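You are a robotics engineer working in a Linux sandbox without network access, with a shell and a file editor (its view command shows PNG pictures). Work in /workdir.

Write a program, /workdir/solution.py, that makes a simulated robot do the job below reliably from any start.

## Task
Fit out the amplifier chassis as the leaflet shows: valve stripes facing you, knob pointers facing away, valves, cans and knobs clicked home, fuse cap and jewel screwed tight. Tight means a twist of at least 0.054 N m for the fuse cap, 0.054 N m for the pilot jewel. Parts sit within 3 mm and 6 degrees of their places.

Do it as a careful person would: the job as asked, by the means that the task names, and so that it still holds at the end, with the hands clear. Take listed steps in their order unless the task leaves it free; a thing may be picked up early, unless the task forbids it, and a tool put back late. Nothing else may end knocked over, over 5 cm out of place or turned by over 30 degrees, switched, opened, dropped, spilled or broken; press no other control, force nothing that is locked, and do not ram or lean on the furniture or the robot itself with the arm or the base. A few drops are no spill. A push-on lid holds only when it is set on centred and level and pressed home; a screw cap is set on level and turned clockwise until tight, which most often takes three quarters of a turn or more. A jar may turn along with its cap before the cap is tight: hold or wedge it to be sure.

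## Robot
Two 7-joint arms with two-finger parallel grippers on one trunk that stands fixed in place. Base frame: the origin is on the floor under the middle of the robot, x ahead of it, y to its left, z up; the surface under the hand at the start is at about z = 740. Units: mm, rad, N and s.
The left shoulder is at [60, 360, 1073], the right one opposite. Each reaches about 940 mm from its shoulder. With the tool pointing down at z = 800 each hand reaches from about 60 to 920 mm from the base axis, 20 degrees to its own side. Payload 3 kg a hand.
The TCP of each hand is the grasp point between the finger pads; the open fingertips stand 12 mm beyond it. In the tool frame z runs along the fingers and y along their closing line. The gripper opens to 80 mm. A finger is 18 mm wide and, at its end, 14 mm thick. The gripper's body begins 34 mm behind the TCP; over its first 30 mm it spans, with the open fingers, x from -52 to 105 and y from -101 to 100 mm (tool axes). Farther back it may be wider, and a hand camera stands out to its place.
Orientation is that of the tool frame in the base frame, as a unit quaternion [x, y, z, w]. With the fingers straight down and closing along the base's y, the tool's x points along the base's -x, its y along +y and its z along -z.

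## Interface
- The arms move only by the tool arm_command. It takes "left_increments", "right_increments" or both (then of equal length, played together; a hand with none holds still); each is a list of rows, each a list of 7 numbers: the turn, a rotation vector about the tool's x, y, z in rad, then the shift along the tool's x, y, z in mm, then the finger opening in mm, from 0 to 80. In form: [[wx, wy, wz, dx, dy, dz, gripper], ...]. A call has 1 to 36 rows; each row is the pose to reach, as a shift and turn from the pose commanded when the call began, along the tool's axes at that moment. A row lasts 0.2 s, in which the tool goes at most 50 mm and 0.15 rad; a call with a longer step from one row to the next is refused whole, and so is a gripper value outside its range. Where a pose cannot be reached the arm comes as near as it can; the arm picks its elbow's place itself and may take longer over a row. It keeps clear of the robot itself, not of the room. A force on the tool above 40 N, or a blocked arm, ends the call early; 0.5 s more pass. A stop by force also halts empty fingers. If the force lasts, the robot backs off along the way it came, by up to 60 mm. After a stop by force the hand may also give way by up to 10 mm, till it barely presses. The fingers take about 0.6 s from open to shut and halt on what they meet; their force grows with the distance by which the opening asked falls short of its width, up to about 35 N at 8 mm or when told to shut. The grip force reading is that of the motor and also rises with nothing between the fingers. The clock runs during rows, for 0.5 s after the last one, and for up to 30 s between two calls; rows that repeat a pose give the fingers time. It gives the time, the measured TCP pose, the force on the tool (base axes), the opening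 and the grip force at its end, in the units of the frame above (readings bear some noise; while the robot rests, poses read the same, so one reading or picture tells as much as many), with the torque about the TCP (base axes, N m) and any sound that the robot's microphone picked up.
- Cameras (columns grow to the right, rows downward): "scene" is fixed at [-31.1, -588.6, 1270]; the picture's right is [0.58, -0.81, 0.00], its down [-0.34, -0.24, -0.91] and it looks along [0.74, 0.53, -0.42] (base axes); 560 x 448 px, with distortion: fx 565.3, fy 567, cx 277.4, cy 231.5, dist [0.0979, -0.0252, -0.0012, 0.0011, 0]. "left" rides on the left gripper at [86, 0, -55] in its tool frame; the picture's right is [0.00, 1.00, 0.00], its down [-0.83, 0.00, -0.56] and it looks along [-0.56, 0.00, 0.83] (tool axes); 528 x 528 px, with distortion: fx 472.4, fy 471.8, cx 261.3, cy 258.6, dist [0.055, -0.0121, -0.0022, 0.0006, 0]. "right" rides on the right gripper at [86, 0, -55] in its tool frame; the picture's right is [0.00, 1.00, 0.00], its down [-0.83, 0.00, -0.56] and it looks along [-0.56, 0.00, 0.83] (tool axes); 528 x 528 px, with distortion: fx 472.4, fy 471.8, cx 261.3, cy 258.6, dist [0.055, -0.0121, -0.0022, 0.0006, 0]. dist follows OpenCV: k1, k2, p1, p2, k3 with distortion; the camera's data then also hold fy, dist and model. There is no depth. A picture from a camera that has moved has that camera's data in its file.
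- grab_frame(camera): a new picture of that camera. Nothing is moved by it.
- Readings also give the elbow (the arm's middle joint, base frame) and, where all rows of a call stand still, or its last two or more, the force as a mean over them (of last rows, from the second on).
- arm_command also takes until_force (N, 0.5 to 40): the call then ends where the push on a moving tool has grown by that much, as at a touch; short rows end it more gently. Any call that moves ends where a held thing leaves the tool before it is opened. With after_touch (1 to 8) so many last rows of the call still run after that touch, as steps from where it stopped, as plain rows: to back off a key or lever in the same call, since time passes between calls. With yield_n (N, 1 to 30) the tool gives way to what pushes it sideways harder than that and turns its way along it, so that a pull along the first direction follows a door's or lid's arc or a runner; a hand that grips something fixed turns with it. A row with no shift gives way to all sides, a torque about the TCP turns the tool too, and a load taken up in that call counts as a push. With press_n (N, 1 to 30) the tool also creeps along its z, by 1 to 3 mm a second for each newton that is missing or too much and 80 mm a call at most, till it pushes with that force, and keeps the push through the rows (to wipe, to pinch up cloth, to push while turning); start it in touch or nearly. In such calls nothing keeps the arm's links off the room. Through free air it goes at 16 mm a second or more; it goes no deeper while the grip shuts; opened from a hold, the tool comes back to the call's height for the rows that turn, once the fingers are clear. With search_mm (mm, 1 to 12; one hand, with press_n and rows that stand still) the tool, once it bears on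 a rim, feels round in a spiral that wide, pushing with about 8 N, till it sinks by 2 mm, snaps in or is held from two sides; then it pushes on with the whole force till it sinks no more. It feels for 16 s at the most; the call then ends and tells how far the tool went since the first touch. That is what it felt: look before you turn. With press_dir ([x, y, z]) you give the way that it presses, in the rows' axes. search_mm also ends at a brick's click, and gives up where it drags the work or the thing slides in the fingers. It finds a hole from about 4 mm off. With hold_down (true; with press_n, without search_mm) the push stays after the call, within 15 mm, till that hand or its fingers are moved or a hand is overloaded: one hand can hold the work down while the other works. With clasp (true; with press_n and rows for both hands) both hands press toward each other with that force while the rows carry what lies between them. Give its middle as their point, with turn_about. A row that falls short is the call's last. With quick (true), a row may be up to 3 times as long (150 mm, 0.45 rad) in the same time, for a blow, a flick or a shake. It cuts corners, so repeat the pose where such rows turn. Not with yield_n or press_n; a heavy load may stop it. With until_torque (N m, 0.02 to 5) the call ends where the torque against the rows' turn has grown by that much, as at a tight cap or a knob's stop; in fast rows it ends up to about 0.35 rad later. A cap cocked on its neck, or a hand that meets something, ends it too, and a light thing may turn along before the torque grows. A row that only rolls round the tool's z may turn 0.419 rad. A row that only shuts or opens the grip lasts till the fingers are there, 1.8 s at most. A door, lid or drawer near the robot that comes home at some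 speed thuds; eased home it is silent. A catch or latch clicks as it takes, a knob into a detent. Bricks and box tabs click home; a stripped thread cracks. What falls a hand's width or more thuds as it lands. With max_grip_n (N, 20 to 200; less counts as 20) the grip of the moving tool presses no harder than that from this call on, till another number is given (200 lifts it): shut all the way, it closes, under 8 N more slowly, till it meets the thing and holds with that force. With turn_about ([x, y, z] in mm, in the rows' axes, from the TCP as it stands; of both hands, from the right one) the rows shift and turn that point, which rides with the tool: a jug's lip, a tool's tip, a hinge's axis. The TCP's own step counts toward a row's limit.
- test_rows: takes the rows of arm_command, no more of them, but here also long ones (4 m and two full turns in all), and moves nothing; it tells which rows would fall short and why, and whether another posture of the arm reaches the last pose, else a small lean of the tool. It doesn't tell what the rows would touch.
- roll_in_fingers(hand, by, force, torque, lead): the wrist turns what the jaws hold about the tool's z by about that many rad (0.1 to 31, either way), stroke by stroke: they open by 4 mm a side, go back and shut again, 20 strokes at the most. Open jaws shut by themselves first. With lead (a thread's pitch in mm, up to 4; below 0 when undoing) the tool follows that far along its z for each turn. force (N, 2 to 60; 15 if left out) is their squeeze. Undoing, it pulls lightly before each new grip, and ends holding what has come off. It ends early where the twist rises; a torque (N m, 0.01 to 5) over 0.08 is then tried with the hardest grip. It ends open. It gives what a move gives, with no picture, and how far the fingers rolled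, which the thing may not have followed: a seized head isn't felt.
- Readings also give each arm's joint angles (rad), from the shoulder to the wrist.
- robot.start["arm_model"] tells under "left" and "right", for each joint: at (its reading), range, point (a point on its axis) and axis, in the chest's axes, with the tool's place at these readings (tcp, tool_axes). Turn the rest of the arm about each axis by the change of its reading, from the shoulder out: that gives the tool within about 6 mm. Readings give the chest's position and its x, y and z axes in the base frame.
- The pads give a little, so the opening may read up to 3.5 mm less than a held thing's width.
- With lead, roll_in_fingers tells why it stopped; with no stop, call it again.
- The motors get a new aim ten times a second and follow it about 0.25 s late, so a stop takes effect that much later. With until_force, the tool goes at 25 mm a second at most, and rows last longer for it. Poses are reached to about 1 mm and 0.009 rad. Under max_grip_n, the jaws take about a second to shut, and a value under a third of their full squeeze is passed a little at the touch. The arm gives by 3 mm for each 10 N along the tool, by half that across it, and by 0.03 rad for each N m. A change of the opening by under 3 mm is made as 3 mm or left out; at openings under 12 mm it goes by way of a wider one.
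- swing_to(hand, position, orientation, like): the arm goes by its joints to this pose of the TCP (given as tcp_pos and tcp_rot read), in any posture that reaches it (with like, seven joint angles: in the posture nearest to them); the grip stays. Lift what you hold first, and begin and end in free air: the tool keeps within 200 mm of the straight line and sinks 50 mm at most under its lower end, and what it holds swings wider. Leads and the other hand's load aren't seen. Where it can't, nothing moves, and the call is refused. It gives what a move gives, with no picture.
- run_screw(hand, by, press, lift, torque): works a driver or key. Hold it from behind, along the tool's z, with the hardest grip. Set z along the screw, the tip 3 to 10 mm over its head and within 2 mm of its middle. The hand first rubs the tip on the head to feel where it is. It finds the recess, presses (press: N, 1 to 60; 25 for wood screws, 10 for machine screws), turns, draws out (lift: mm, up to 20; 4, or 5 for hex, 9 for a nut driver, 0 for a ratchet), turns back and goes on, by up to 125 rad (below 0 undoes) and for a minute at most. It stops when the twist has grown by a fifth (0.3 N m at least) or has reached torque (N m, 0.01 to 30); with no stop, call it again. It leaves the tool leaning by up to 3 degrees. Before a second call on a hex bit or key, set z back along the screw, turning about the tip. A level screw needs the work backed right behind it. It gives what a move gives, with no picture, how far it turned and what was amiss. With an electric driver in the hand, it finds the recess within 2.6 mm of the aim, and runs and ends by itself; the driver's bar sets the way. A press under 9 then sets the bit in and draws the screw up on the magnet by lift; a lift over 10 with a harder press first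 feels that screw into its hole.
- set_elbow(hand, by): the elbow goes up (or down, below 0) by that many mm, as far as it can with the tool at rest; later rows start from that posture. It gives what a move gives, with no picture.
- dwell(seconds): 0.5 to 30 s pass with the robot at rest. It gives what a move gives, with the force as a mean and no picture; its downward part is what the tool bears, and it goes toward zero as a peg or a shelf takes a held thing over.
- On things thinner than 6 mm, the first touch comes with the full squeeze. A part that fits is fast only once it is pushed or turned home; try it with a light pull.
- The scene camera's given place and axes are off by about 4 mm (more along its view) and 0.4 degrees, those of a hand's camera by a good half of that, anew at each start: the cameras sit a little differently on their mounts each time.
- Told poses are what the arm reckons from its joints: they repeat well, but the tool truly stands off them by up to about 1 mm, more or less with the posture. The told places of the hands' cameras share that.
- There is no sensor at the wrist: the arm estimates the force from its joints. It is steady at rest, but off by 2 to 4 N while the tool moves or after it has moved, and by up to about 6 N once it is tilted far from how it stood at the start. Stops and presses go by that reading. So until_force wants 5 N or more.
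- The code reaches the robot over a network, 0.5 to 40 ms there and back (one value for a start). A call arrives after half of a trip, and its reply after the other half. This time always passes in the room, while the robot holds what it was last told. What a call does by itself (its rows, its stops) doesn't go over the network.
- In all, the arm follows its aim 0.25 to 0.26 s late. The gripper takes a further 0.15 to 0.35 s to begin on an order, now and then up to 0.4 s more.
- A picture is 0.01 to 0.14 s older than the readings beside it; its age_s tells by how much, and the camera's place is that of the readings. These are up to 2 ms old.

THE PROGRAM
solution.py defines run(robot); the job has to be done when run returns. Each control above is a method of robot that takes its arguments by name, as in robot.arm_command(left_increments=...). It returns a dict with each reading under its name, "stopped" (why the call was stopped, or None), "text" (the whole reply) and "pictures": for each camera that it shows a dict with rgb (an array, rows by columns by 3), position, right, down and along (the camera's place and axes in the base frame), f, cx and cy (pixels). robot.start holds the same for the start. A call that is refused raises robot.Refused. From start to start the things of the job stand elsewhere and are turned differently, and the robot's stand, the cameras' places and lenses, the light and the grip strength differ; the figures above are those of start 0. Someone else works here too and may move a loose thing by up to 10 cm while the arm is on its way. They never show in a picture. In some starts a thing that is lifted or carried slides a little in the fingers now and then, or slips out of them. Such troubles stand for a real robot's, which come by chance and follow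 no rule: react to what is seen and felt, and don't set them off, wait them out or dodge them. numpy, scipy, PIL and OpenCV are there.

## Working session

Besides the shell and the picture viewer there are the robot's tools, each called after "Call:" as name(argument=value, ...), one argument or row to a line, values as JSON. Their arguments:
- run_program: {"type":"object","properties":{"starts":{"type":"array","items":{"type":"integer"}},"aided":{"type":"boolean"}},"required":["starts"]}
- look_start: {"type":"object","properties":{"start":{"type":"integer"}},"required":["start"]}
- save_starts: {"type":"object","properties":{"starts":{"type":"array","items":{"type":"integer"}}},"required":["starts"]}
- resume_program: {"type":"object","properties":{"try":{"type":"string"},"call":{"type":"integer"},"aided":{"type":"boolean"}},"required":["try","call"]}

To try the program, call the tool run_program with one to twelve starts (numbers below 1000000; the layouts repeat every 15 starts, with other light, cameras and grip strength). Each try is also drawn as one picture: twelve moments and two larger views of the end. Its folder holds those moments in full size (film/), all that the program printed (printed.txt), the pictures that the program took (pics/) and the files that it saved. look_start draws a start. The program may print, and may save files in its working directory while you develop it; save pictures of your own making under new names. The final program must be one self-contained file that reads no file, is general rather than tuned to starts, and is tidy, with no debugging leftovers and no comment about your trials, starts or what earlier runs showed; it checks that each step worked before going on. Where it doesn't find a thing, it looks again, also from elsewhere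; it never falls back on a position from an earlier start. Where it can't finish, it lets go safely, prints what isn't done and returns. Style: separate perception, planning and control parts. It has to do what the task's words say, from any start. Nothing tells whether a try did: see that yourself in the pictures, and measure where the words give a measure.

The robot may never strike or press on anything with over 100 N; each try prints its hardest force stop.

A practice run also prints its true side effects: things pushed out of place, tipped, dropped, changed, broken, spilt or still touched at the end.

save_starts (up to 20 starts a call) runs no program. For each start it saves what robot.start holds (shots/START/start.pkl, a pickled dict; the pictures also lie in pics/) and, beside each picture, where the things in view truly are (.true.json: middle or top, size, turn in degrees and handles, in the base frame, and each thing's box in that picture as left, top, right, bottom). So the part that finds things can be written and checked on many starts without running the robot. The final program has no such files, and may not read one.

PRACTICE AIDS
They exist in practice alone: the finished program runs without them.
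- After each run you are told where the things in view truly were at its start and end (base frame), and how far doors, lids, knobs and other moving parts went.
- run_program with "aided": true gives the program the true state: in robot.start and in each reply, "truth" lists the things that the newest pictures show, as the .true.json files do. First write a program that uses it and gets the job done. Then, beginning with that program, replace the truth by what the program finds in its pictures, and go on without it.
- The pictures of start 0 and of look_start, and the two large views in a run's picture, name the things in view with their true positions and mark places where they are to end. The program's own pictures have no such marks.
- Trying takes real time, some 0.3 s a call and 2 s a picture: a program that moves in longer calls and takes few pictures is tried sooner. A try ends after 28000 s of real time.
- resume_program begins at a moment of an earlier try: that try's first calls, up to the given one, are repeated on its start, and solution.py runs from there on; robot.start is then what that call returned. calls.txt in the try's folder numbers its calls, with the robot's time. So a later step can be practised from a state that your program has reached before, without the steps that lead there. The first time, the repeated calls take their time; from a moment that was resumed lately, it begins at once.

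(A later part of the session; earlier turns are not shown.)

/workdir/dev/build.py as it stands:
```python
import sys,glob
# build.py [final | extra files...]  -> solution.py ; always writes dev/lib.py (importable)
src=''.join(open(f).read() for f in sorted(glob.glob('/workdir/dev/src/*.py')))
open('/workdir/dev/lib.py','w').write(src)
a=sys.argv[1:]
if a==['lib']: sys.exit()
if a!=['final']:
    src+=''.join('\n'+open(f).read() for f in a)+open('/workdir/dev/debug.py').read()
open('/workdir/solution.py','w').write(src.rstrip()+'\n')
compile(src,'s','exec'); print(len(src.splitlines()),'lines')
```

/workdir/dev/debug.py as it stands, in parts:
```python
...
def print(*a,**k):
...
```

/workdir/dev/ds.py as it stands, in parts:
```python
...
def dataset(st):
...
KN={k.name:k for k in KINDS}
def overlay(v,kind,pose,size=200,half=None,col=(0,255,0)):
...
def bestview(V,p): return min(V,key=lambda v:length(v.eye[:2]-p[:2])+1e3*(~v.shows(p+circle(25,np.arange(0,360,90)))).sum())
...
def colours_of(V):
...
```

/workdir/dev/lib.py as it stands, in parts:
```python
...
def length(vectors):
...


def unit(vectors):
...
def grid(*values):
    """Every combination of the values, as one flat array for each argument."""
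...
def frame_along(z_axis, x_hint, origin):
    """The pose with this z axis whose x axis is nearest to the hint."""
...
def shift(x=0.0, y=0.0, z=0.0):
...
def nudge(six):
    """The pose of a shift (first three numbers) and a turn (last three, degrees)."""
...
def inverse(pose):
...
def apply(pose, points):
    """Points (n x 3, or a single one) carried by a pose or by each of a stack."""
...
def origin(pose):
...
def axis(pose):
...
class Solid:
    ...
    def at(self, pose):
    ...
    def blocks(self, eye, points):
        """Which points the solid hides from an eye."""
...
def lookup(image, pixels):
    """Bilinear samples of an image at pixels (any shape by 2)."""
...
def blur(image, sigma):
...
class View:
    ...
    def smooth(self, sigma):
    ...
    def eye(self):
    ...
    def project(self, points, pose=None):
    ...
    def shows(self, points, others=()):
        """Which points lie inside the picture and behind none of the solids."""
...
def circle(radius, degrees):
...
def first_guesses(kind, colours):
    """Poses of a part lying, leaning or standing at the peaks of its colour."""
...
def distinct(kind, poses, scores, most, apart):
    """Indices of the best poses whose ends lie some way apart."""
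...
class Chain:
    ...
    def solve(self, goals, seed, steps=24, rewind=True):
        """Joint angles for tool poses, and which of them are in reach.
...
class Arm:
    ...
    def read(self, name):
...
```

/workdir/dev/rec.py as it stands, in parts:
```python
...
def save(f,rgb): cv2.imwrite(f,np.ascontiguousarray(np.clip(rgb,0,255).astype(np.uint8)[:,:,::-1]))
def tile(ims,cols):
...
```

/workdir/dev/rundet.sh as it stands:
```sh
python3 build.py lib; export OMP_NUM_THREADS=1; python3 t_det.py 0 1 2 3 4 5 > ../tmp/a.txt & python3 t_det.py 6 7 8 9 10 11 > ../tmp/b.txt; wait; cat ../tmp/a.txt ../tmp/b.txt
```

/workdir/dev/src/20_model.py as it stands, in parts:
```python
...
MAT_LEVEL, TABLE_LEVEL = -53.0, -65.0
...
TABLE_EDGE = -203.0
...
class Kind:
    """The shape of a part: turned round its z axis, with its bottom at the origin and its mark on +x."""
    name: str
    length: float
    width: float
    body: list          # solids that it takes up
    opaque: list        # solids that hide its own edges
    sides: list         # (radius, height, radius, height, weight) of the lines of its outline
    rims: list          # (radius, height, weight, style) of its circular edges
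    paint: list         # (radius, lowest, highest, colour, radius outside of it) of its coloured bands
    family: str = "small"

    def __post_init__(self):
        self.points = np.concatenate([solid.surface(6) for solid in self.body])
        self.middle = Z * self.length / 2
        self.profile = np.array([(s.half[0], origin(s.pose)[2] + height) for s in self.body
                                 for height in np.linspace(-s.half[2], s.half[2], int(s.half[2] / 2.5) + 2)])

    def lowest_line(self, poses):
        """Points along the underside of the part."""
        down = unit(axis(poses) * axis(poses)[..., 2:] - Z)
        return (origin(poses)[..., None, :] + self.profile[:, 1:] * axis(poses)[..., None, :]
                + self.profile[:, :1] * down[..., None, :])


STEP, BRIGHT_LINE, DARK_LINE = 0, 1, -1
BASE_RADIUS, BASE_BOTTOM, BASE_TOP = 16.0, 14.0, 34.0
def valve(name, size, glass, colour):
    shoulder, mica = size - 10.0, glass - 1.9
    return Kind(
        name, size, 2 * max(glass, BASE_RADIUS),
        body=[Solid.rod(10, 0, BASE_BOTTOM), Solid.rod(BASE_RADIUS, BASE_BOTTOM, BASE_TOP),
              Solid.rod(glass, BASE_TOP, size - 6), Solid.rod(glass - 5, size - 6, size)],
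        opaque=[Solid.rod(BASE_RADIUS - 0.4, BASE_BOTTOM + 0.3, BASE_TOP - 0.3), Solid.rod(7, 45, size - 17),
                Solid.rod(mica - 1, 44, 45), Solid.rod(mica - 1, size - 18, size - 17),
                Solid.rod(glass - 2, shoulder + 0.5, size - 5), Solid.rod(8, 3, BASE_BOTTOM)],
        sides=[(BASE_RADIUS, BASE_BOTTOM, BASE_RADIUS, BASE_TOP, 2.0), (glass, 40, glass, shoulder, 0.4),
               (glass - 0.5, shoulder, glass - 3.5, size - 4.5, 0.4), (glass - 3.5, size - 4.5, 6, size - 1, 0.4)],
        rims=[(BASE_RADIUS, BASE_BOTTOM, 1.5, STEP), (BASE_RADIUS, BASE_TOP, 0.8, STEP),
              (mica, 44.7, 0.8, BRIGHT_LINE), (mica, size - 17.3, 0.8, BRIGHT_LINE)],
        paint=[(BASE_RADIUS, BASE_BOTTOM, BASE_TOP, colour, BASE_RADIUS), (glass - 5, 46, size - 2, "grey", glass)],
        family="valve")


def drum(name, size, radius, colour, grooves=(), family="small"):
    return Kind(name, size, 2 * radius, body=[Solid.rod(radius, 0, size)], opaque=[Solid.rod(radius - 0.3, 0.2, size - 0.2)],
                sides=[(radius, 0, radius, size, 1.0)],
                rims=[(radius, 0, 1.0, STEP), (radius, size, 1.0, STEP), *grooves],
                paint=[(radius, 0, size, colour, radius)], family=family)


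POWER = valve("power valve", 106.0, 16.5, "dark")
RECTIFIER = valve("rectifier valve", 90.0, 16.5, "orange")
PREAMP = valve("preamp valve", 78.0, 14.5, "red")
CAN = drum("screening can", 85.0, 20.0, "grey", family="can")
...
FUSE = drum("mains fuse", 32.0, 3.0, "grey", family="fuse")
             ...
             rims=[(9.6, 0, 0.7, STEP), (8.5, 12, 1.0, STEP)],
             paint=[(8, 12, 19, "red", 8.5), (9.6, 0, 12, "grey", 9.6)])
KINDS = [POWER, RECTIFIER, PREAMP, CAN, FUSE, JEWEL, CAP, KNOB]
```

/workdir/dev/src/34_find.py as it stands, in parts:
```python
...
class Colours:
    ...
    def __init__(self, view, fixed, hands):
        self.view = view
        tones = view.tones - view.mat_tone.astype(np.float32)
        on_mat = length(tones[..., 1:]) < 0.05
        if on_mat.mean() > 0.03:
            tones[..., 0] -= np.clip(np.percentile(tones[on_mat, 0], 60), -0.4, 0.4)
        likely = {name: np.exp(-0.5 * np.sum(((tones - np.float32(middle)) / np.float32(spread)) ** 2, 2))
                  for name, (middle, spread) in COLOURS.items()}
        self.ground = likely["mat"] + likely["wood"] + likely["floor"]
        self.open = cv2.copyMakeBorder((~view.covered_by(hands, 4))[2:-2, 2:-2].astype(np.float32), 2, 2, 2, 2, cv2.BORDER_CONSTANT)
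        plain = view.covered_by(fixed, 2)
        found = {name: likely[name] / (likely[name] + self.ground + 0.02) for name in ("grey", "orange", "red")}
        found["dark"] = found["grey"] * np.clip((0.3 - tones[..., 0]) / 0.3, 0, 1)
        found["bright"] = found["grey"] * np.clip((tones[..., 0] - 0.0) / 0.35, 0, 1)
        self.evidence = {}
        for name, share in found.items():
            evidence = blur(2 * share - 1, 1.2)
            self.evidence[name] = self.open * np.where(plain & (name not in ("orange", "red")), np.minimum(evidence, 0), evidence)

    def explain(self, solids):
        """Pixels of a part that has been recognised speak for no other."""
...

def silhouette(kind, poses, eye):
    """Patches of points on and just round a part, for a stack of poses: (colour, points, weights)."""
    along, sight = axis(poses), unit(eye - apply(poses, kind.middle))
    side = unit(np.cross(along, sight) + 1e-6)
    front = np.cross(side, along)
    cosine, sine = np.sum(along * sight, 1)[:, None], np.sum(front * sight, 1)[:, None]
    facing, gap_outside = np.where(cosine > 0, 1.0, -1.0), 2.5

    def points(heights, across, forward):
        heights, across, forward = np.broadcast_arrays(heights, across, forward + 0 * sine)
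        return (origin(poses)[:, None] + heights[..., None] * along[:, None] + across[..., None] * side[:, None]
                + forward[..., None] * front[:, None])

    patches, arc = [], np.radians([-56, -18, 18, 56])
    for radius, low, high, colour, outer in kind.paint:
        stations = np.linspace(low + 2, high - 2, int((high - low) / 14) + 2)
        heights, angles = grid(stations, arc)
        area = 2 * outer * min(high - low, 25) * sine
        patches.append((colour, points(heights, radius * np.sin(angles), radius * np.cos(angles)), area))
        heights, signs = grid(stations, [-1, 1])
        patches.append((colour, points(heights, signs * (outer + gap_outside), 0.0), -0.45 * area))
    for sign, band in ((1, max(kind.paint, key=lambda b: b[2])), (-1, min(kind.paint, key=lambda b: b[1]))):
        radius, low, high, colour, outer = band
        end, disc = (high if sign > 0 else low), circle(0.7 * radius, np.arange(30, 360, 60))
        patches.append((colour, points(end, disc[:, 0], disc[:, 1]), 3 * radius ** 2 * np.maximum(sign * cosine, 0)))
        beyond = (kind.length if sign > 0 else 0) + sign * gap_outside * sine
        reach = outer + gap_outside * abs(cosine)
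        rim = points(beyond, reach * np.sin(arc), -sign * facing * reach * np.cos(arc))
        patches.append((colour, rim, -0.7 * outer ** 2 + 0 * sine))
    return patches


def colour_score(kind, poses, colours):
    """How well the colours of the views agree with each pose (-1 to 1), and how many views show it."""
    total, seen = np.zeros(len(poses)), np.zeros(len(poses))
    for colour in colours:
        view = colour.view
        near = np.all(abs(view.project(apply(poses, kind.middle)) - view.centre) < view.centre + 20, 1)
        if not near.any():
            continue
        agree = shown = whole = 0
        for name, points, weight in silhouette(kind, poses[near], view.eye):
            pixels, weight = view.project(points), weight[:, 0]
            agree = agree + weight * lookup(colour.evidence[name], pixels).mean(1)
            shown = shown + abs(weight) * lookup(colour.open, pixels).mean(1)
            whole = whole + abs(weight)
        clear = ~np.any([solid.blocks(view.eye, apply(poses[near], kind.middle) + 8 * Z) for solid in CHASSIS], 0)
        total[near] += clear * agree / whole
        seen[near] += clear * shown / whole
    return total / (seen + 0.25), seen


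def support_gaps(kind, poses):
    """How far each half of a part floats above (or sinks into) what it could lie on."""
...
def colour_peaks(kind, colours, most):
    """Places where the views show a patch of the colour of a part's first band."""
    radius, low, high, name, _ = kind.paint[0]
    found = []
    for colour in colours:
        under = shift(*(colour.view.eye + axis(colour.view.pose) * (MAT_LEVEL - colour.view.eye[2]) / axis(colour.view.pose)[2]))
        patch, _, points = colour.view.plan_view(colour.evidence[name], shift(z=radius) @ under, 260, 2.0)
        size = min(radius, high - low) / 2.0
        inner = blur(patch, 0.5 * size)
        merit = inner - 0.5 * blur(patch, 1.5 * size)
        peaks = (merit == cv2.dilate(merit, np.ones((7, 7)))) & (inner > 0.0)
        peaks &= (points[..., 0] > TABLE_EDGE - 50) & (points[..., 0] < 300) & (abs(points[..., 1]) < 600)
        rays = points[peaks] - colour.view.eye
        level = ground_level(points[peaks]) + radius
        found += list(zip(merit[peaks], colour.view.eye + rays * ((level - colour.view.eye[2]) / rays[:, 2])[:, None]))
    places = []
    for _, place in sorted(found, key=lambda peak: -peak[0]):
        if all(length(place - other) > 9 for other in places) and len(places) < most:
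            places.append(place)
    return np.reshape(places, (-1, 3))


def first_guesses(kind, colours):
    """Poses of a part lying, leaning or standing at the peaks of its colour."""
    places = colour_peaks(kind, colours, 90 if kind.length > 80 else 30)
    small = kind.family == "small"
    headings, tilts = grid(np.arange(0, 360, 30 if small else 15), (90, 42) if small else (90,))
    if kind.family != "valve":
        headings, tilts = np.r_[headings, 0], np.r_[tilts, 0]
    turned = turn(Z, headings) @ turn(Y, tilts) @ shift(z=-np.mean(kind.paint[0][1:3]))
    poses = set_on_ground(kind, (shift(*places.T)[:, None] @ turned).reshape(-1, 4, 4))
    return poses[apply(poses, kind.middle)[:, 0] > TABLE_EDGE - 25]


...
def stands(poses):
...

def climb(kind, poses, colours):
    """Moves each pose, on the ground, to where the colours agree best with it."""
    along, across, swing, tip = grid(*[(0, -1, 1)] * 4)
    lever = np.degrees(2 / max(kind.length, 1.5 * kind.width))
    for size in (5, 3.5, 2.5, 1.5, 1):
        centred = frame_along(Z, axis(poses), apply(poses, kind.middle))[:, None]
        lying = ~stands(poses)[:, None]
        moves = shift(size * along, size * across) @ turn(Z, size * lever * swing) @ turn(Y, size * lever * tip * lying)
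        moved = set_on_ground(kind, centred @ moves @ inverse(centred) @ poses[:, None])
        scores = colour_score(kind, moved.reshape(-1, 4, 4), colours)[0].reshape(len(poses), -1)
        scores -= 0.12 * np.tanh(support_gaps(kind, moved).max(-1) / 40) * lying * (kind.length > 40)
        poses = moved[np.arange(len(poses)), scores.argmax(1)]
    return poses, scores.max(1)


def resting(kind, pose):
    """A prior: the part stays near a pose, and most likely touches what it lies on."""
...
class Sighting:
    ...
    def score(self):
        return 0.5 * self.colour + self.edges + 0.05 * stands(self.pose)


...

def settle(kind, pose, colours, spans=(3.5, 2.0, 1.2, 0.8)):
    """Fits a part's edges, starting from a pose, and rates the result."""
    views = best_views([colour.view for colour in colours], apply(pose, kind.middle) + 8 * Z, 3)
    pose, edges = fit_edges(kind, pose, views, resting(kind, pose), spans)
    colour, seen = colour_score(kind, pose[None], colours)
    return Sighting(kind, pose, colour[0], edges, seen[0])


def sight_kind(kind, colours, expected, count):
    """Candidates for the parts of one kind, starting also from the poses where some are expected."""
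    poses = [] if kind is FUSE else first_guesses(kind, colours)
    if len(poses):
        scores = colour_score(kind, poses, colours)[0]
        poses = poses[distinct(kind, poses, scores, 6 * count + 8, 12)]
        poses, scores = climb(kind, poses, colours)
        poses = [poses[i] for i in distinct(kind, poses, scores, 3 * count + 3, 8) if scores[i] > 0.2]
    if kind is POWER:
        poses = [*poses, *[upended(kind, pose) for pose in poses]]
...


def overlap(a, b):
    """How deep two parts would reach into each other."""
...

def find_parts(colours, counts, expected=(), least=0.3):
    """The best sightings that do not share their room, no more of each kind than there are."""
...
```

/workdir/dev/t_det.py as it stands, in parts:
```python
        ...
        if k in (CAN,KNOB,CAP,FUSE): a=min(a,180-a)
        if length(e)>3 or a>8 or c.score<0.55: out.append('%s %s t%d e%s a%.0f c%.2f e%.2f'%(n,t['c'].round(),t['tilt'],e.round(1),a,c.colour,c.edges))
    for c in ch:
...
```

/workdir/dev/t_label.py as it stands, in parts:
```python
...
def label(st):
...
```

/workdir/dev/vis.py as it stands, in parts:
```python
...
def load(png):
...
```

```bash
cd /workdir/dev; cat > src/32_fit.py <<'E'


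# =============================================================================
# Perception: fitting the shape of a part to pictures
# =============================================================================

def contour(kind, eye):
    """Edges of a part as seen from a point in its frame: points, tangents, weights and styles."""
    bearing, distance = np.degrees(np.arctan2(eye[1], eye[0])), np.hypot(eye[0], eye[1]) + 1e-6
    pieces = []
    for r0, s0, r1, s1, weight in kind.sides:
        count = max(int(np.hypot(r1 - r0, s1 - s0) / 2.2), 2)
        along = (np.arange(count) + 0.7) / (count + 0.4)
        radii, heights = r0 + along * (r1 - r0), s0 + along * (s1 - s0)
        cosine = (radii + (r0 - r1) / (s1 - s0) * (heights - eye[2])) / distance
        for side in (-1, 1):
            outward = circle(1, bearing + side * np.degrees(np.arccos(np.clip(cosine, -1, 1))))
            pieces.append((outward * radii[:, None] + Z * heights[:, None], unit(outward * (r1 - r0) + Z * (s1 - s0)),
                           weight * (abs(cosine) < 1), np.full(count, STEP)))
    for radius, height, weight, style in kind.rims:
        angles = np.linspace(-180, 180, max(int(radius * 2.6), 16), endpoint=False)
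        near = abs(angles) < 80 if style else np.ones(len(angles))
        pieces.append((circle(radius, bearing + angles) + Z * height, circle(1, bearing + angles + 90),
                       weight * near, np.full(len(angles), style)))
    points, tangents, weights, styles = (np.concatenate(column) for column in zip(*pieces))
    weights = weights * length(np.cross(tangents, unit(points - eye)))
    keep = weights > 0.1
    for solid in kind.opaque:
        keep &= ~solid.blocks(eye, points)
    return points[keep], tangents[keep], weights[keep], styles[keep]


class EdgeMatch:
    """For each edge point of a part, the contrast in one view along a line across it."""

    def __init__(self, kind, pose, view, span, grain, others):
        points, tangents, weights, styles = contour(kind, apply(inverse(pose), view.eye))
        shown = view.shows(apply(pose, points), others)
        self.view, self.points, self.expected = view, points[shown], weights[shown]
        self.scale = view.focal[0] / length(apply(pose, kind.middle) - view.eye)
        world = apply(pose, self.points)
        self.pixels = view.project(world)
        along = unit(view.project(world + tangents[shown] @ pose[:3, :3].T * 0.3) - self.pixels)
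        self.normals = along[:, ::-1] * [1, -1]
        width, reach = float(np.clip(grain * self.scale, 0.7, 3.0)), max(span * self.scale, 1.6)
        self.offsets = np.linspace(-reach, reach, 2 * int(np.clip(2 * reach / width, 6, 24)) + 1)
        self.contrast = self.measure(along, styles[shown], width)
        self.strength = self.contrast / (self.contrast + 0.12)
        self.found, self.weights = self.nearest_edges()

    def measure(self, along, styles, width):
        image = self.view.smooth(width * 0.8)
        centres = self.pixels[:, None] + self.offsets[:, None] * self.normals[:, None]

        def colours(across):
            spots = centres + across * self.normals[:, None]
            return (lookup(image, spots + along[:, None] * 0.6 * self.scale)
                    + lookup(image, spots - along[:, None] * 0.6 * self.scale)) / 2

        before, after = colours(-width), colours(width)
        level = (before + after).mean(-1) / 2 + 25
        hues = [np.diff(np.log(side + 12), axis=-1) * [1.7, 1.0] for side in (before, after)]
        contrast = np.hypot((after - before).mean(-1) / level, length(hues[1] - hues[0]))
        if styles.any():
            flank = max(1.6, 1.1 * self.scale)
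            middle, sign = colours(0).mean(-1), styles[:, None]
            rise = [sign * (middle - colours(side * flank).mean(-1)) for side in (-1, 1)]
            line = np.maximum(0.7 * np.minimum(*rise) + 0.3 * np.maximum(*rise), 0) * 1.6 / level
            contrast = np.where(sign != 0, line, contrast)
        return contrast

    def nearest_edges(self):
        """For each point the offset (pixels) of the likeliest edge, and how much it counts."""
        contrast, offsets = self.contrast, self.offsets
        peak = (contrast[:, 1:-1] >= contrast[:, :-2]) & (contrast[:, 1:-1] > contrast[:, 2:])
        merit = peak * self.strength[:, 1:-1] * np.exp(-1.2 * (offsets[1:-1] / offsets[-1]) ** 2)
        rows, best = np.arange(len(merit)), merit.argmax(1) + 1
        a, b, c = (contrast[rows, best + i] for i in (-1, 0, 1))
        fine = np.clip((a - c) / (2 * np.minimum(a - 2 * b + c, -1e-9)), -1, 1)
        weights = self.expected * self.strength[rows, best] * (merit.max(1, initial=0) > 0)
        return offsets[best] + fine * (offsets[1] - offsets[0]), weights

    def moved(self, poses):
        """How far (pixels) the edge points lie along their lines, for a pose or a stack."""
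        return np.sum((self.view.project(apply(poses, self.points)) - self.pixels) * self.normals, -1)

    def misfit(self, poses):
        """Distances (mm) of the edge points from their edges."""
        return (self.moved(poses) - self.found) / self.scale

    def votes(self, shifts):
        """How much edge the points meet when they move along their lines by rows of pixels."""
        ridges = self.strength - 0.6 * ndimage.uniform_filter1d(self.strength, 9, axis=1)
        columns = np.clip(np.round((shifts - self.offsets[0]) / (self.offsets[1] - self.offsets[0])), 0, len(self.offsets) - 1)
        return ridges[np.arange(len(ridges)), columns.astype(int)] @ self.expected


def match_edges(kind, pose, views, span, grain, others):
    matches = [EdgeMatch(kind, pose, view, span, grain, others) for view in views]
    return [match for match in matches if len(match.points) > 5]


def search_edges(kind, pose, views, about, ranges, others=()):
    """The pose, among those on a grid of shifts and turns in a frame, that meets the most edges."""
    steps = np.stack(grid(*ranges), -1)
    used = np.flatnonzero(np.ptp(steps, axis=0) > 0)
    probes = about @ nudge(np.eye(6)[used] * 0.1) @ inverse(about) @ pose
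    matches = match_edges(kind, pose, views, 1.4 * abs(steps[:, :3]).max(), 0.9, others)
    if not matches:
        return pose
    votes = sum(match.votes(steps[:, used] @ match.moved(probes) / 0.1) for match in matches)
    votes = votes * (1 - 0.04 * np.sum((steps[:, used] / abs(steps[:, used]).max(0)) ** 2, 1))
    return about @ nudge(steps[votes.argmax()]) @ inverse(about) @ pose


def near_to(pose, kind, spread, tilt):
    """A prior: the part's middle lies within spread (mm, for x, y, z) and its axis within tilt of a pose."""
    def misfit(poses):
        moved = (apply(poses, kind.middle) - apply(pose, kind.middle)) / spread
        return np.concatenate([moved, (axis(poses) - axis(pose)) / np.radians(tilt)], -1)
    return misfit


def fit_edges(kind, pose, views, prior, spans=(2.5, 1.4, 0.8), others=()):
    """The pose that lays a part's edges on those of the views, and how well they agree (0 to 1)."""
    centre = shift(*kind.middle)
    probes = centre @ nudge(np.r_[np.zeros((1, 6)), np.eye(6)[:5] * 0.05]) @ inverse(centre)
    for span in spans:
        matches = match_edges(kind, pose, views, span, span / 5, others)
        if not matches:
            return pose, 0.0
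        tolerance = np.concatenate([np.full(len(m.points), max(span / 3.5, 0.5 / m.scale)) for m in matches])
        weights = np.concatenate([m.weights for m in matches])
        for _ in range(4):
            errors = np.concatenate([m.misfit(pose @ probes) for m in matches], 1) / tolerance
            trust = weights / (1 + errors[0] ** 2) ** 2
            errors = np.c_[errors * np.sqrt(trust / 3), prior(pose @ probes)]
            slopes = (errors[1:] - errors[0]).T / 0.05
            step = np.linalg.solve(slopes.T @ slopes + 1e-3 * np.eye(5), -slopes.T @ errors[0])
            pose = pose @ centre @ nudge([*step, 0]) @ inverse(centre)
    agreement = sum(m.weights @ np.exp(-(m.misfit(pose) / max(0.6, 0.9 / m.scale)) ** 2) for m in matches)
    return pose, agreement / sum(m.expected.sum() for m in matches)
E
python3 - <<'E'
s=open('src/20_model.py').read()
s=s.replace('''    paint: list         # (radius, lowest, highest, colour, radius outside of it) of its coloured bands
''','''    paint: list         # (radius, lowest, highest, colour, radius of the outline, weight) of its coloured bands
''')
s=s.replace('''paint=[(BASE_RADIUS, BASE_BOTTOM, BASE_TOP, colour, BASE_RADIUS), (glass - 5, 46, size - 2, "grey", glass)],''',
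'''paint=[(BASE_RADIUS, BASE_BOTTOM, BASE_TOP, colour, BASE_RADIUS, 2.0), (glass - 3, 46, size - 3, "grey", glass, 1.0),
               (6, 2, 11, "grey", 10, 0.0)],''')
s=s.replace('''colour, radius)], family''','''colour, radius, 1.0)], family''').replace('''paint=[(8, 12, 19, "red", 8.5), (9.6, 0, 12, "grey", 9.6)]''','''paint=[(8, 12, 19, "red", 8.5, 1.0), (9.6, 0, 12, "grey", 9.6, 0.7)]''')
open('src/20_model.py','w').write(s)

s=open('src/34_find.py').read()
a=s.index('def silhouette'); b=s.index('def colour_score')
s=s[:a]+'''def silhouette(kind, poses, eye):
    """Patches of points on and just round a part, for a stack of poses: (colour, points, weights)."""
    along, sight = axis(poses), unit(eye - apply(poses, kind.middle))
    side = unit(np.cross(along, sight) + 1e-6)
    front = np.cross(side, along)
    cosine, sine = np.sum(along * sight, 1)[:, None], np.sum(front * sight, 1)[:, None]
    facing, margin = np.where(cosine > 0, 1.0, -1.0), 2.5
    sky = 0.5 * np.arctan2(side[:, 2:], front[:, 2:] + 0.1)    # shiny flanks that face down mirror the ground

    def points(heights, across, forward):
        heights, across, forward = np.broadcast_arrays(heights, across, forward + 0 * sine)
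        return (origin(poses)[:, None] + heights[..., None] * along[:, None] + across[..., None] * side[:, None]
                + forward[..., None] * front[:, None])

    patches, arc = [], np.radians([-42, -14, 14, 42])
    for radius, low, high, colour, outer, weight in kind.paint:
        stations = np.linspace(low + 2, high - 2, int((high - low) / 14) + 2)
        area = 50 * outer * (0.3 + 0.7 * sine)
        heights, angles = grid(stations, arc)
        patches.append((colour, points(heights, radius * np.sin(angles + sky), radius * np.cos(angles + sky)), weight * area))
        heights, signs = grid(stations, [-1, 1])
        patches.append((colour, points(heights, signs * (outer + margin), 0.0), -0.45 * area))
    for sign, band in ((1, max(kind.paint, key=lambda b: b[2])), (-1, min(kind.paint, key=lambda b: b[1]))):
        radius, low, high, colour, outer, weight = band
        end, disc = (high if sign > 0 else low), circle(0.7 * radius, np.arange(30, 360, 60))
        patches.append((colour, points(end, disc[:, 0], disc[:, 1]), 60 * outer * weight * np.maximum(sign * cosine, 0)))
        beyond, reach = (kind.length if sign > 0 else 0) + sign * margin * sine, outer + margin * abs(cosine)
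        rim = points(beyond, reach * np.sin(1.3 * arc), -sign * facing * reach * np.cos(1.3 * arc))
        patches.append((colour, rim, -14 * outer + 0 * sine))
    return patches


'''+s[b:]
s=s.replace("radius, low, high, name, _ = kind.paint[0]","radius, low, high, name = kind.paint[0][:4]")
s=s.replace('''        self.evidence = {}
''','''        pixel_area = (length(view.eye - MAT_LEVEL * Z - view.eye * [1, 1, 0]) / axis(view.pose)[2] / view.focal[0]) ** 2
        for name in ("orange", "red"):
            labels = ndimage.label(blur(found[name], 2.0) > 0.4)[0]
            found[name][(np.bincount(labels.ravel())[labels] * pixel_area > 1800) & (labels > 0)] = 0
        self.evidence = {}
''')
s=s.replace('''def settle(kind, pose, colours, spans=(3.5, 2.0, 1.2, 0.8)):''','''def settle(kind, pose, colours):''')
s=s.replace('''    pose, edges = fit_edges(kind, pose, views, resting(kind, pose), spans)
''','''    shifts = np.linspace(-1, 1, 15) * np.clip(kind.length / 9, 4, 8)
    swings = [0] if stands(pose) else np.linspace(-1, 1, 9) * np.clip(600 / kind.length, 7, 20)
    about = frame_along(Z, axis(pose), apply(pose, kind.middle))
    pose = search_edges(kind, pose, views, about, (shifts, shifts, [0], [0], [0], swings))
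    pose, edges = fit_edges(kind, pose, views, resting(kind, pose))
''')
s=s.replace("0.05 * stands(self.pose)","0.05 * (stands(self.pose) and self.kind is not CAN)")
a=s.index('def find_parts')
s=s[:a]+'''def find_parts(colours, counts, expected=(), least=0.36):
    """The best sightings that do not share their room, no more of each kind than there are."""
    chosen = []
    for kinds, floor in (([RECTIFIER, PREAMP, POWER, CAN], 0.52), (KINDS, 0.52), (KINDS, least)):
        missing = {kind: counts.get(kind, 0) - sum(c.kind is kind for c in chosen) for kind in kinds}
        sightings = [sighting for kind, count in missing.items() if count > 0
                     for sighting in sight_kind(kind, colours, [p.pose for p in expected if p.kind is kind], count)]
        ALL.extend(sightings)
        for sighting in sorted(sightings, key=lambda s: -s.score):
            if (sighting.score > floor and missing[sighting.kind] > 0
                    and all(max(overlap(sighting, c), overlap(c, sighting)) < 11 for c in chosen)):
                chosen.append(sighting)
                missing[sighting.kind] -= 1
                for colour in colours:
                    colour.explain([solid.at(sighting.pose) for solid in sighting.kind.body])
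    return chosen
ALL=[]
'''
open('src/34_find.py','w').write(s)
s=open('t_det.py').read()
s=s.replace("if length(e)>3 or a>8 or c.score<0.55:","if length(e)>3.5 or a>8 or (c.score<0.52 and k is not FUSE):")
open('t_det.py','w').write(s)
E
bash rundet.sh
```

```text
0 1.1 14.0 power valve [114. 255.   2.] t0 e[ 0.7 -0.8 -0.8] a0 c0.20 e0.33
   MISS screening can [ 135. -285.  -33.] t90 []
   screening can [ 121. -395.  -36.] t78 e[ 1.6  1.4 -0.1] a21 c0.55 e0.38
   EXTRA screening can [ 131. -288.  -22.] c0.59 e0.27
   rivals rectifi[-15 269]0.37/0.32 fuse ca[  7 417]0.41/0.25
1 0.9 9.2 MISS screening can [-162. -269.  -34.] t90 ['0.51/0.21', '0.51/0.21']
   pointer knob [  76. -351.  -45.] t0 e[-3.  -1.3  0.5] a9 c0.68 e0.36
   pointer knob [-143. -343.  -45.] t0 e[-3.3 -0.9  0.5] a9 c0.55 e0.40
   pointer knob [ 203. -348.  -45.] t0 e[-2.7 -2.3  0.5] a2 c0.61 e0.48
   MISS mains fuse [  31. -245.  -38.] t0 ['0.09/0.26', '0.09/0.26']
   screening can [  90. -257.  -34.] t90 e[-3.3 -1.7  0.5] a6 c0.76 e0.32
   EXTRA screening can [-167. -270.  -21.] c0.46 e0.26
   rivals rectifi[134 395]0.33/0.45 rectifi[134 395]0.32/0.42
2 0.8 8.0 screening can [ 149. -255.  -33.] t90 e[-2.4 -1.2  8.4] a9 c0.61 e0.41
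   screening can [ -17. -397.  -37.] t101 e[0.3 0.9 4.2] a8 c0.69 e0.28
   rivals rectifi[-167  365]0.38/0.20 power v[ 76 273]0.37/0.20
3 0.8 11.0 power valve [114. 256.   2.] t0 e[ 0.5 -3.4 -1.1] a1 c0.26 e0.33
   preamp valve [200. 279. -38.] t92 e[ 0.4 -1.2  6.4] a12 c0.62 e0.37
   screening can [ 206. -267.  -33.] t90 e[-5.1 -3.2  8.1] a10 c0.54 e0.35
   screening can [-166. -258.  -33.] t90 e[ 2.8  1.5 -0. ] a3 c0.41 e0.17
   rivals fuse ca[-225  -84]0.47/0.25 rectifi[141 394]0.30/0.32
4 0.8 9.7 MISS power valve [-102.  500.  -49.] t90 ['0.42/0.28', '0.41/0.24']
   MISS fuse cap [-137. -110.  -41.] t0 []
   EXTRA fuse cap [-132.  507.  -54.] c0.39 e0.36
   rivals power v[-101  499]0.43/0.29 power v[-101  499]0.43/0.29
5 0.8 9.9 screening can [ 200. -275.  -33.] t90 e[-1.2 -0.4  6.9] a10 c0.70 e0.43
   screening can [-140. -176.  -33.] t90 e[-1.5 -3.4  6.8] a10 c0.51 e0.26
   rivals preamp [-79 404]0.36/0.35 rectifi[-182  189]0.37/0.32
6 1.0 12.8 power valve [ 11. 429. -49.] t90 e[-0.3 -0.1  0.1] a4 c0.33 e0.30
   power valve [115. 254.   2.] t0 e[ 0.7 -1.  -1.4] a0 c0.24 e0.30
   screening can [ -59. -409.  -40.] t97 e[0.7 0.3 7.4] a27 c0.56 e0.28
   pointer knob [-185.  -27.  -51.] t42 e[ 1.1 -2.8 -0.2] a71 c0.55 e0.24
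   pilot jewel [  89. -420.  -55.] t90 e[ 4.3 -3.  -0.6] a148 c0.41 e0.33
   rivals fuse ca[-23 426]0.55/0.29 fuse ca[-20 426]0.41/0.27
7 0.8 8.1 MISS screening can [ 193. -277.  -32.] t90 []
   pilot jewel [-158. -359.  -42.] t0 e[-0.2  1.2  0. ] a8 c0.39 e0.48
   EXTRA screening can [ 171. -281.  -10.] c0.57 e0.24
   rivals power v[ 67 283]0.37/0.28 power v[123 222]0.32/0.23
8 0.7 7.6 screening can [   0. -387.  -34.] t90 e[-0.6 -2.8  8.3] a9 c0.63 e0.24
   screening can [ 173. -271.  -34.] t90 e[0.8 1.7 4. ] a5 c0.59 e0.33
   rivals fuse ca[-227 -213]0.41/0.24 power v[-21 327]0.34/0.21
9 0.7 7.3 screening can [ 175. -290.  -33.] t90 e[ 0.3 -4.5  8. ] a12 c0.56 e0.35
   screening can [-144. -181.  -33.] t90 e[-0.2 -3.8 10.8] a16 c0.59 e0.47
   pointer knob [-184. -317.  -51.] t40 e[-2.6 -0.1 -2.8] a51 c0.57 e0.37
   rivals fuse ca[-228   34]0.39/0.33 fuse ca[-228   24]0.46/0.29
10 0.8 10.0 power valve [188. 255. -36.] t91 e[ 1.  -0.2 -0.5] a2 c0.34 e0.33
   MISS screening can [ 137. -267.  -32.] t90 []
   EXTRA screening can [ 126. -274.  -21.] c0.37 e0.20
   rivals rectifi[-176  485]0.45/0.30 rectifi[-175  480]0.49/0.26
11 0.7 9.7 power valve [-171.    3.  -38.] t89 e[1.  0.8 0.8] a8 c0.52 e0.47
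   MISS screening can [ 108. -239.  -34.] t90 []
   screening can [ -68. -378.  -34.] t90 e[ 1.4 -0.2  9.8] a12 c0.61 e0.22
   pointer knob [ 149. -395.  -55.] t86 e[-0.6  0.5  1.3] a11 c0.64 e0.38
   EXTRA screening can [ 117. -236.  -22.] c0.42 e0.20
   rivals fuse ca[-201  -18]0.50/0.41 fuse ca[-201  -18]0.57/0.34
```

```bash
cd /workdir/dev; rm -f ../tmp/m.png; cat > t_dbg.py <<'E'
from ds import *
ims=[]
for st in (5,9,11):
  C,V,T=dataset(st); V=[v for v in V if not v.close]
  L=pickle.load(open(f'../tmp/lab{st}.pkl','rb')); D=pickle.load(open(f'../tmp/det{st}.pkl','rb'))
  for n,p,s,t,_ in L:
    if KN[n] is CAN:
        d=min([x for x in D if x[0]==n],key=lambda x:length(apply(x[1],CAN.middle)-t['c']))[1]
        v=bestview(V,t['c']); p=frame_along(axis(p)*[1,1,0],Z,t['c'])@shift(z=-42.5) if t['tilt']==90 else p
        ims+=[overlay(v,CAN,p,400),overlay(v,CAN,d,400)]; print(st,t['size'],v.eye-t['c'])
save('../tmp/m.png',tile(ims,4))
E
python3 t_dbg.py
```

```text
5 [40.0, 40.0, 85.0] [-91.11 -32.44 350.95]
5 [40.0, 40.0, 85.0] [-21.82  87.11 350.25]
9 [40.0, 40.0, 85.0] [-70.43 -20.97 349.03]
9 [40.0, 40.0, 85.0] [  32.91 -133.36  348.43]
11 [40.0, 40.0, 85.0] [  2.38 -71.24 347.97]
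11 [40.0, 40.0, 85.0] [ 68.58  36.99 347.18]
```

View /workdir/tmp/m.png

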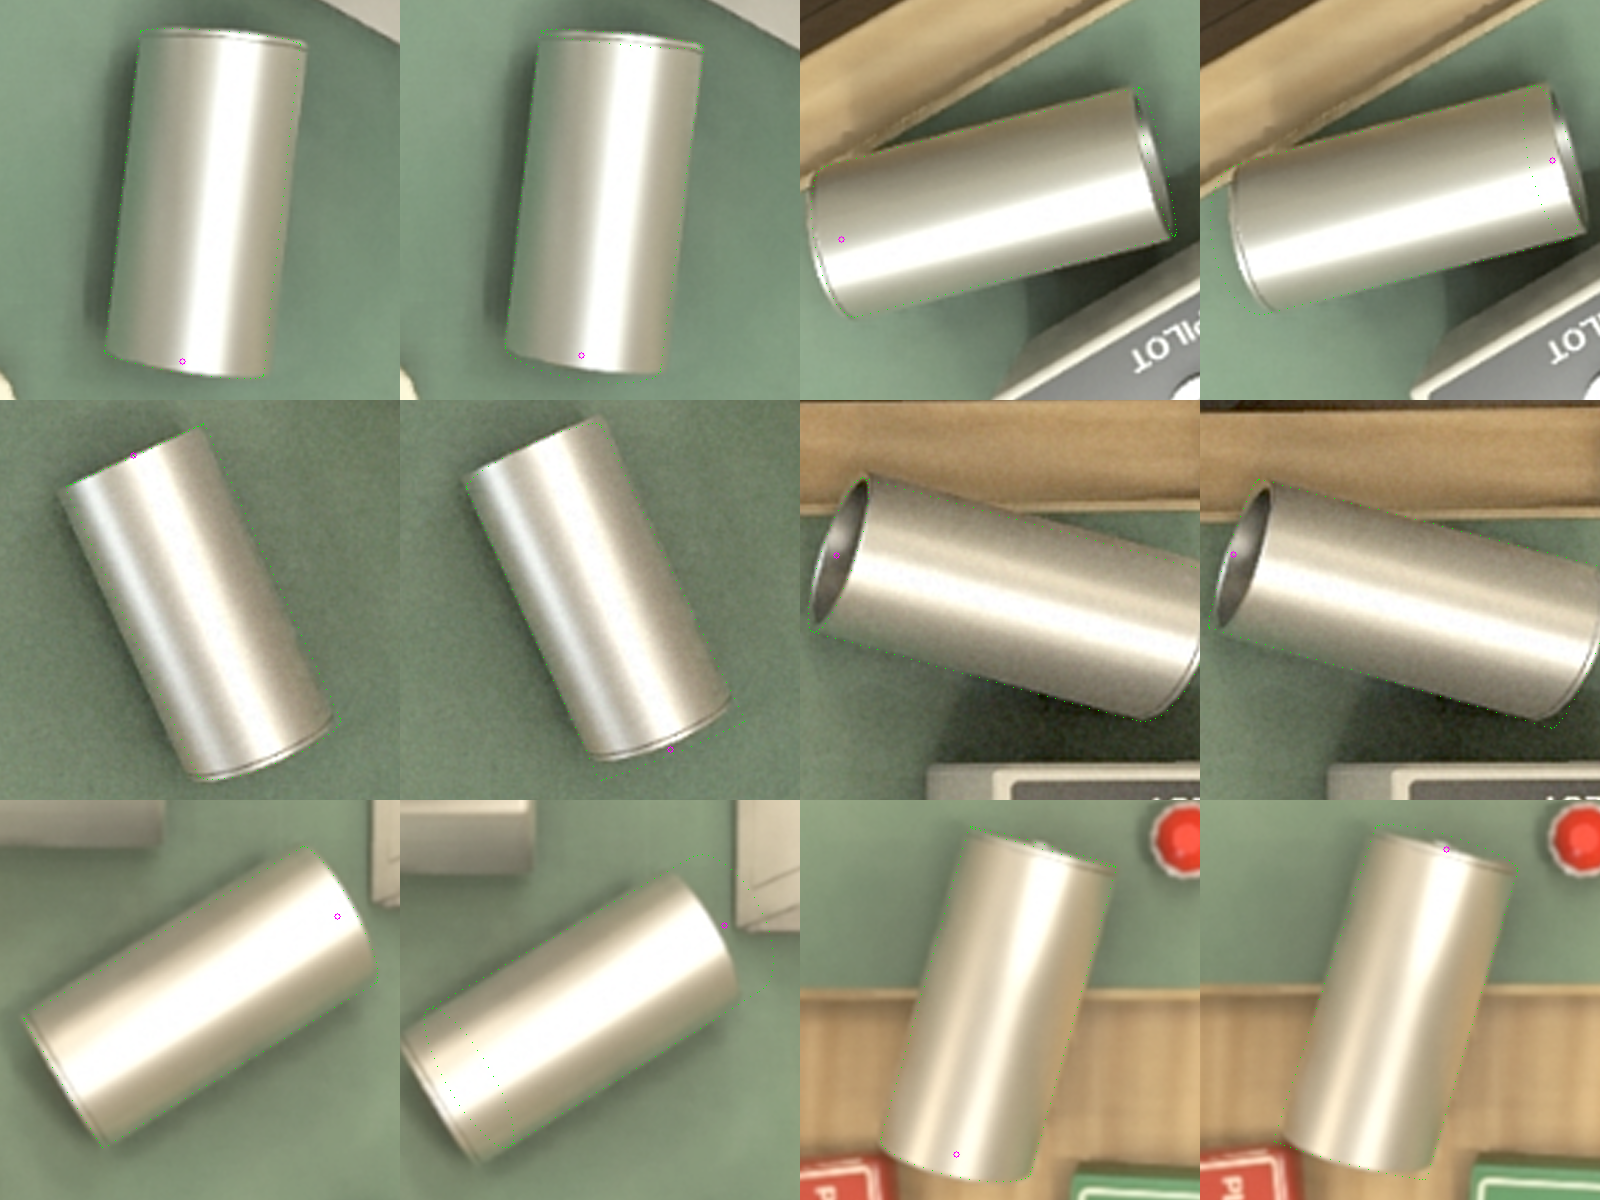

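```bash
cd /workdir/dev; python3 - <<'E'
s=open('src/20_model.py').read()
s=s.replace('(9.6, 0, 12, "grey", 9.6, 0.7)','(9.6, 0, 12, "grey", 9.6, 0.3)')
open('src/20_model.py','w').write(s)
s=open('src/34_find.py').read()
s=s.replace("(90, 42) if small else (90,))","(90, 42) if small else (90, 77, 103))")
s=s.replace("    return poses[apply(poses, kind.middle)[:, 0] > TABLE_EDGE - 25]\n","    return poses\n")
s=s.replace('''def climb(''','''def unsteadiness(kind, poses):
    """0 for a part that rests by itself, 1 if something unknown would have to prop it, more off the table."""
    propped = np.tanh(np.maximum(support_gaps(kind, poses).max(-1) - 1, 0) / 3) * ~stands(poses)
    return propped + np.clip((TABLE_EDGE - kind.length / 5 - apply(poses, kind.middle)[..., 0]) / 3, 0, 9)


def climb(''')
s=s.replace("        scores -= 0.12 * np.tanh(support_gaps(kind, moved).max(-1) / 40) * lying * (kind.length > 40)\n","        scores -= 0.12 * unsteadiness(kind, moved)\n")
s=s.replace("        scores = colour_score(kind, poses, colours)[0]\n","        scores = colour_score(kind, poses, colours)[0] - 0.08 * unsteadiness(kind, poses)\n")
s=s.replace("        return 0.5 * self.colour + self.edges + 0.05 * (stands(self.pose) and self.kind is not CAN)",
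"        usual = stands(self.pose) == (self.kind is not CAN)\n        return 0.5 * self.colour + self.edges + 0.05 * usual - 0.06 * unsteadiness(self.kind, self.pose)")
s=s.replace("if scores[i] > 0.2]","if scores[i] > 0.12]")
open('src/34_find.py','w').write(s)
E
bash rundet.sh
```

```text
0 0.9 14.1 power valve [ 45. 414. -49.] t91 e[0.3 0.  0.8] a2 c0.31 e0.35
   power valve [114. 255.   2.] t0 e[ 0.7 -0.8 -0.8] a0 c0.20 e0.33
   MISS screening can [ 135. -285.  -33.] t90 []
   screening can [ 121. -395.  -36.] t78 e[ 1.6  1.4 -0.1] a21 c0.55 e0.39
   EXTRA screening can [ 132. -287.  -13.] c0.66 e0.26
   rivals rectifi[-14 267]0.38/0.33 fuse ca[ 11 417]0.33/0.26
1 0.9 7.6 screening can [-162. -269.  -34.] t90 e[-7.5 -0.1  0.3] a14 c0.54 e0.20
   pointer knob [  76. -351.  -45.] t0 e[-3.  -1.3  0.5] a9 c0.68 e0.36
   pointer knob [-143. -343.  -45.] t0 e[-3.3 -0.9  0.5] a9 c0.55 e0.40
   pointer knob [ 203. -348.  -45.] t0 e[-2.7 -2.3  0.5] a2 c0.61 e0.48
   MISS mains fuse [  31. -245.  -38.] t0 ['0.09/0.26', '0.09/0.26']
   screening can [  90. -257.  -34.] t90 e[-3.3 -1.6  0.5] a6 c0.76 e0.32
   rivals rectifi[134 395]0.33/0.45 rectifi[134 396]0.32/0.42
2 0.9 8.5 MISS screening can [ -17. -397.  -37.] t101 []
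   EXTRA screening can [ -17. -394.  -24.] c0.58 e0.27
   rivals power v[-16 266]0.34/0.24 rectifi[-167  365]0.38/0.20
3 0.8 12.9 power valve [114. 256.   2.] t0 e[ 0.5 -3.4 -1.1] a1 c0.26 e0.33
   MISS screening can [ 206. -267.  -33.] t90 ['0.49/0.25', '0.49/0.24']
   MISS screening can [-166. -258.  -33.] t90 ['0.53/0.19', '0.40/0.13']
   EXTRA screening can [ 200. -269.  -19.] c0.54 e0.30
   EXTRA screening can [-196. -265.  -41.] c0.40 e0.14
   rivals screeni[-166 -258]0.53/0.19 rectifi[141 394]0.30/0.32
4 0.8 10.4 power valve [-102.  500.  -49.] t90 e[ 1.1 -0.2  0.7] a5 c0.43 e0.29
   rivals power v[-159  507]0.34/0.27 power v[-159  507]0.34/0.27
5 0.9 8.3 rivals rectifi[-169  179]0.36/0.21 rectifi[-150  180]0.27/0.23
6 1.2 13.9 power valve [ 11. 429. -49.] t90 e[-0.3 -0.1  0.1] a4 c0.33 e0.30
   power valve [115. 254.   2.] t0 e[ 0.7 -1.  -1.4] a0 c0.23 e0.30
   screening can [ -59. -409.  -40.] t97 e[-0.  -2.8 -5.4] a6 c0.62 e0.28
   pointer knob [-185.  -27.  -51.] t42 e[ 2.5 -3.5 -2.8] a48 c0.47 e0.24
   pilot jewel [  89. -420.  -55.] t90 e[ 2.8 -2.  -0.8] a149 c0.63 e0.25
   rivals rectifi[ 97 330]0.34/0.35 power v[-24 453]0.37/0.25
7 0.9 9.1 MISS screening can [ 193. -277.  -32.] t90 []
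   pointer knob [ 132. -394.  -50.] t39 e[ 0.2 -0.1 -5.7] a43 c0.44 e0.22
   EXTRA screening can [ 171. -281.  -10.] c0.57 e0.24
   rivals pointer[ 232 -263]0.44/0.19 power v[ 67 282]0.39/0.25
8 0.7 9.6 rivals pilot j[-25  72]0.33/0.26 power v[-23 327]0.35/0.24
9 0.7 10.0 MISS screening can [-144. -181.  -33.] t90 []
   pointer knob [-184. -317.  -51.] t40 e[-2.6 -0.1 -2.8] a51 c0.57 e0.37
   EXTRA screening can [-149. -199.  -23.] c0.34 e0.36
   EXTRA pointer knob [-136. -137.  -41.] c0.41 e0.24
   rivals power v[-102  192]0.40/0.24 power v[187 206]0.38/0.21
10 0.8 11.2 power valve [188. 255. -36.] t91 e[ 1.  -1.1 -0.4] a2 c0.38 e0.32
   MISS screening can [ 137. -267.  -32.] t90 []
   EXTRA screening can [ 123. -277.  -33.] c0.23 e0.21
   rivals rectifi[-176  485]0.42/0.32 rectifi[-176  479]0.49/0.23
11 0.7 11.1 power valve [-171.    3.  -38.] t89 e[1.1 0.9 0.8] a9 c0.51 e0.47
   MISS screening can [ 108. -239.  -34.] t90 []
   screening can [ -68. -378.  -34.] t90 e[ 1.5 -0.7 11.8] a15 c0.61 e0.22
   pointer knob [ 149. -395.  -55.] t86 e[-0.6  0.5  1.3] a11 c0.64 e0.38
   rivals fuse ca[-201  -18]0.50/0.41 fuse ca[-201  -18]0.50/0.41
```

```bash
cd /workdir/dev; cat > t_dbg.py <<'E'
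from ds import *
for st,xy in ((0,(135,-285)),(7,(193,-277)),(11,(108,-239))):
  C,V,T=dataset(st); V=[v for v in V if not v.close]; cols=colours_of(V)
  L=pickle.load(open(f'../tmp/lab{st}.pkl','rb'))
  for n,p,s,t,_ in L:
    k=KN[n]
    if k is CAN and length(t['c'][:2]-xy)<10:
        print(n,t['c'],axis(p),s,colour_score(k,p[None],cols))
        for c in cols:
            if c.view.shows(t['c'][None])[0]: print('   ',[ '%d:%.2f'%(w[0,0],lookup(c.evidence[nm],c.view.project(P))[0].mean()) for nm,P,w in silhouette(k,p[None],c.view.eye)])
        g=first_guesses(CAN,cols); g=g[length(apply(g,CAN.middle)-t['c'])<40]; sc=colour_score(CAN,g,cols)[0]- 0.08 * unsteadiness(k, g); i=distinct(CAN,g,sc,5,12); print(len(g),np.c_[apply(g[i],CAN.middle),axis(g[i]),sc[i]])
        g,sc=climb(CAN,g[i],cols); print(np.c_[apply(g,CAN.middle),axis(g),sc])
E
python3 t_dbg.py
```

```text
screening can [ 135.2  -284.5   -33.22] [ 0.89  0.46 -0.02] 0.3121665352733647 (array([0.75]), array([2.]))
    ['942:0.80', '-424:-0.91', '0:0.84', '-280:-0.81', '476:0.83', '-280:-1.00']
    ['995:0.82', '-448:-0.96', '0:0.83', '-280:-0.86', '134:0.49', '-280:-0.81']
146 [[ 117.71 -295.24  -10.5     0.      0.      1.      0.47]
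 [ 157.71 -275.24  -33.     -0.87   -0.5     0.      0.44]
 [ 157.71 -275.24  -33.      0.87    0.5     0.      0.44]
 [ 157.71 -275.24  -23.95    0.84    0.49   -0.22    0.35]
 [ 157.71 -275.24  -23.95   -0.84   -0.49    0.22    0.35]]
[[ 113.01 -296.81  -10.5     0.      0.      1.      0.54]
 [ 157.31 -274.32  -32.01   -0.91   -0.42    0.02    0.46]
 [ 157.31 -274.32  -32.01    0.91    0.42   -0.02    0.46]
 [ 150.68 -277.81  -18.29    0.84    0.38   -0.38    0.4 ]
 [ 150.68 -277.81  -18.29   -0.84   -0.38    0.38    0.4 ]]
screening can [ 193.48 -276.9   -32.34] [-0.96 -0.26  0.  ] 0.40262044104530176 (array([0.73]), array([1.57]))
    ['976:0.87', '-439:-0.94', '308:0.73', '-280:-0.98', '0:0.93', '-280:-0.99']
146 [[ 170.89 -279.35  -10.5     0.      0.      1.      0.53]
 [ 219.83 -267.35  -33.      0.97    0.26    0.      0.31]
 [ 219.83 -267.35  -33.     -0.97   -0.26    0.      0.31]
 [ 219.83 -267.35  -23.95    0.94    0.25   -0.22    0.29]
 [ 219.83 -267.35  -23.95   -0.94   -0.25    0.22    0.29]]
[[ 170.22 -280.69  -10.5     0.      0.      1.      0.58]
 [ 215.5  -268.58  -32.01    0.99    0.17   -0.02    0.4 ]
 [ 215.5  -268.58  -32.01   -0.99   -0.17    0.02    0.4 ]
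 [ 214.2  -269.81  -31.86    0.99    0.16   -0.03    0.39]
 [ 215.   -268.65  -32.36   -0.99   -0.17    0.02    0.4 ]]
screening can [ 108.3  -239.14  -33.81] [0.85 0.52 0.01] 0.32677569273709445 (array([0.5]), array([2.]))
    ['948:0.53', '-426:-0.99', '0:0.60', '-280:-0.49', '450:-0.92', '-280:-1.00']
    ['997:0.64', '-448:-0.95', '0:0.59', '-280:-0.93', '107:0.75', '-280:-0.44']
146 [[ 132.57 -230.15  -33.      0.87    0.5     0.      0.21]
 [ 132.57 -230.15  -33.     -0.87   -0.5     0.      0.21]
 [ 132.57 -230.15  -23.95    0.84    0.49   -0.22    0.19]
 [ 132.57 -230.15  -23.95   -0.84   -0.49    0.22    0.19]
 [ 132.57 -230.15  -23.95   -0.84   -0.49   -0.22    0.15]]
[[ 126.81 -227.1   -32.01    0.89    0.45   -0.02    0.34]
 [ 126.81 -227.1   -32.01   -0.89   -0.45    0.02    0.33]
 [ 122.34 -231.43  -20.21    0.82    0.47   -0.33    0.29]
 [ 122.34 -231.43  -20.21   -0.82   -0.47    0.33    0.29]
 [ 126.96 -227.42  -32.64   -0.89   -0.45    0.01    0.33]]
```

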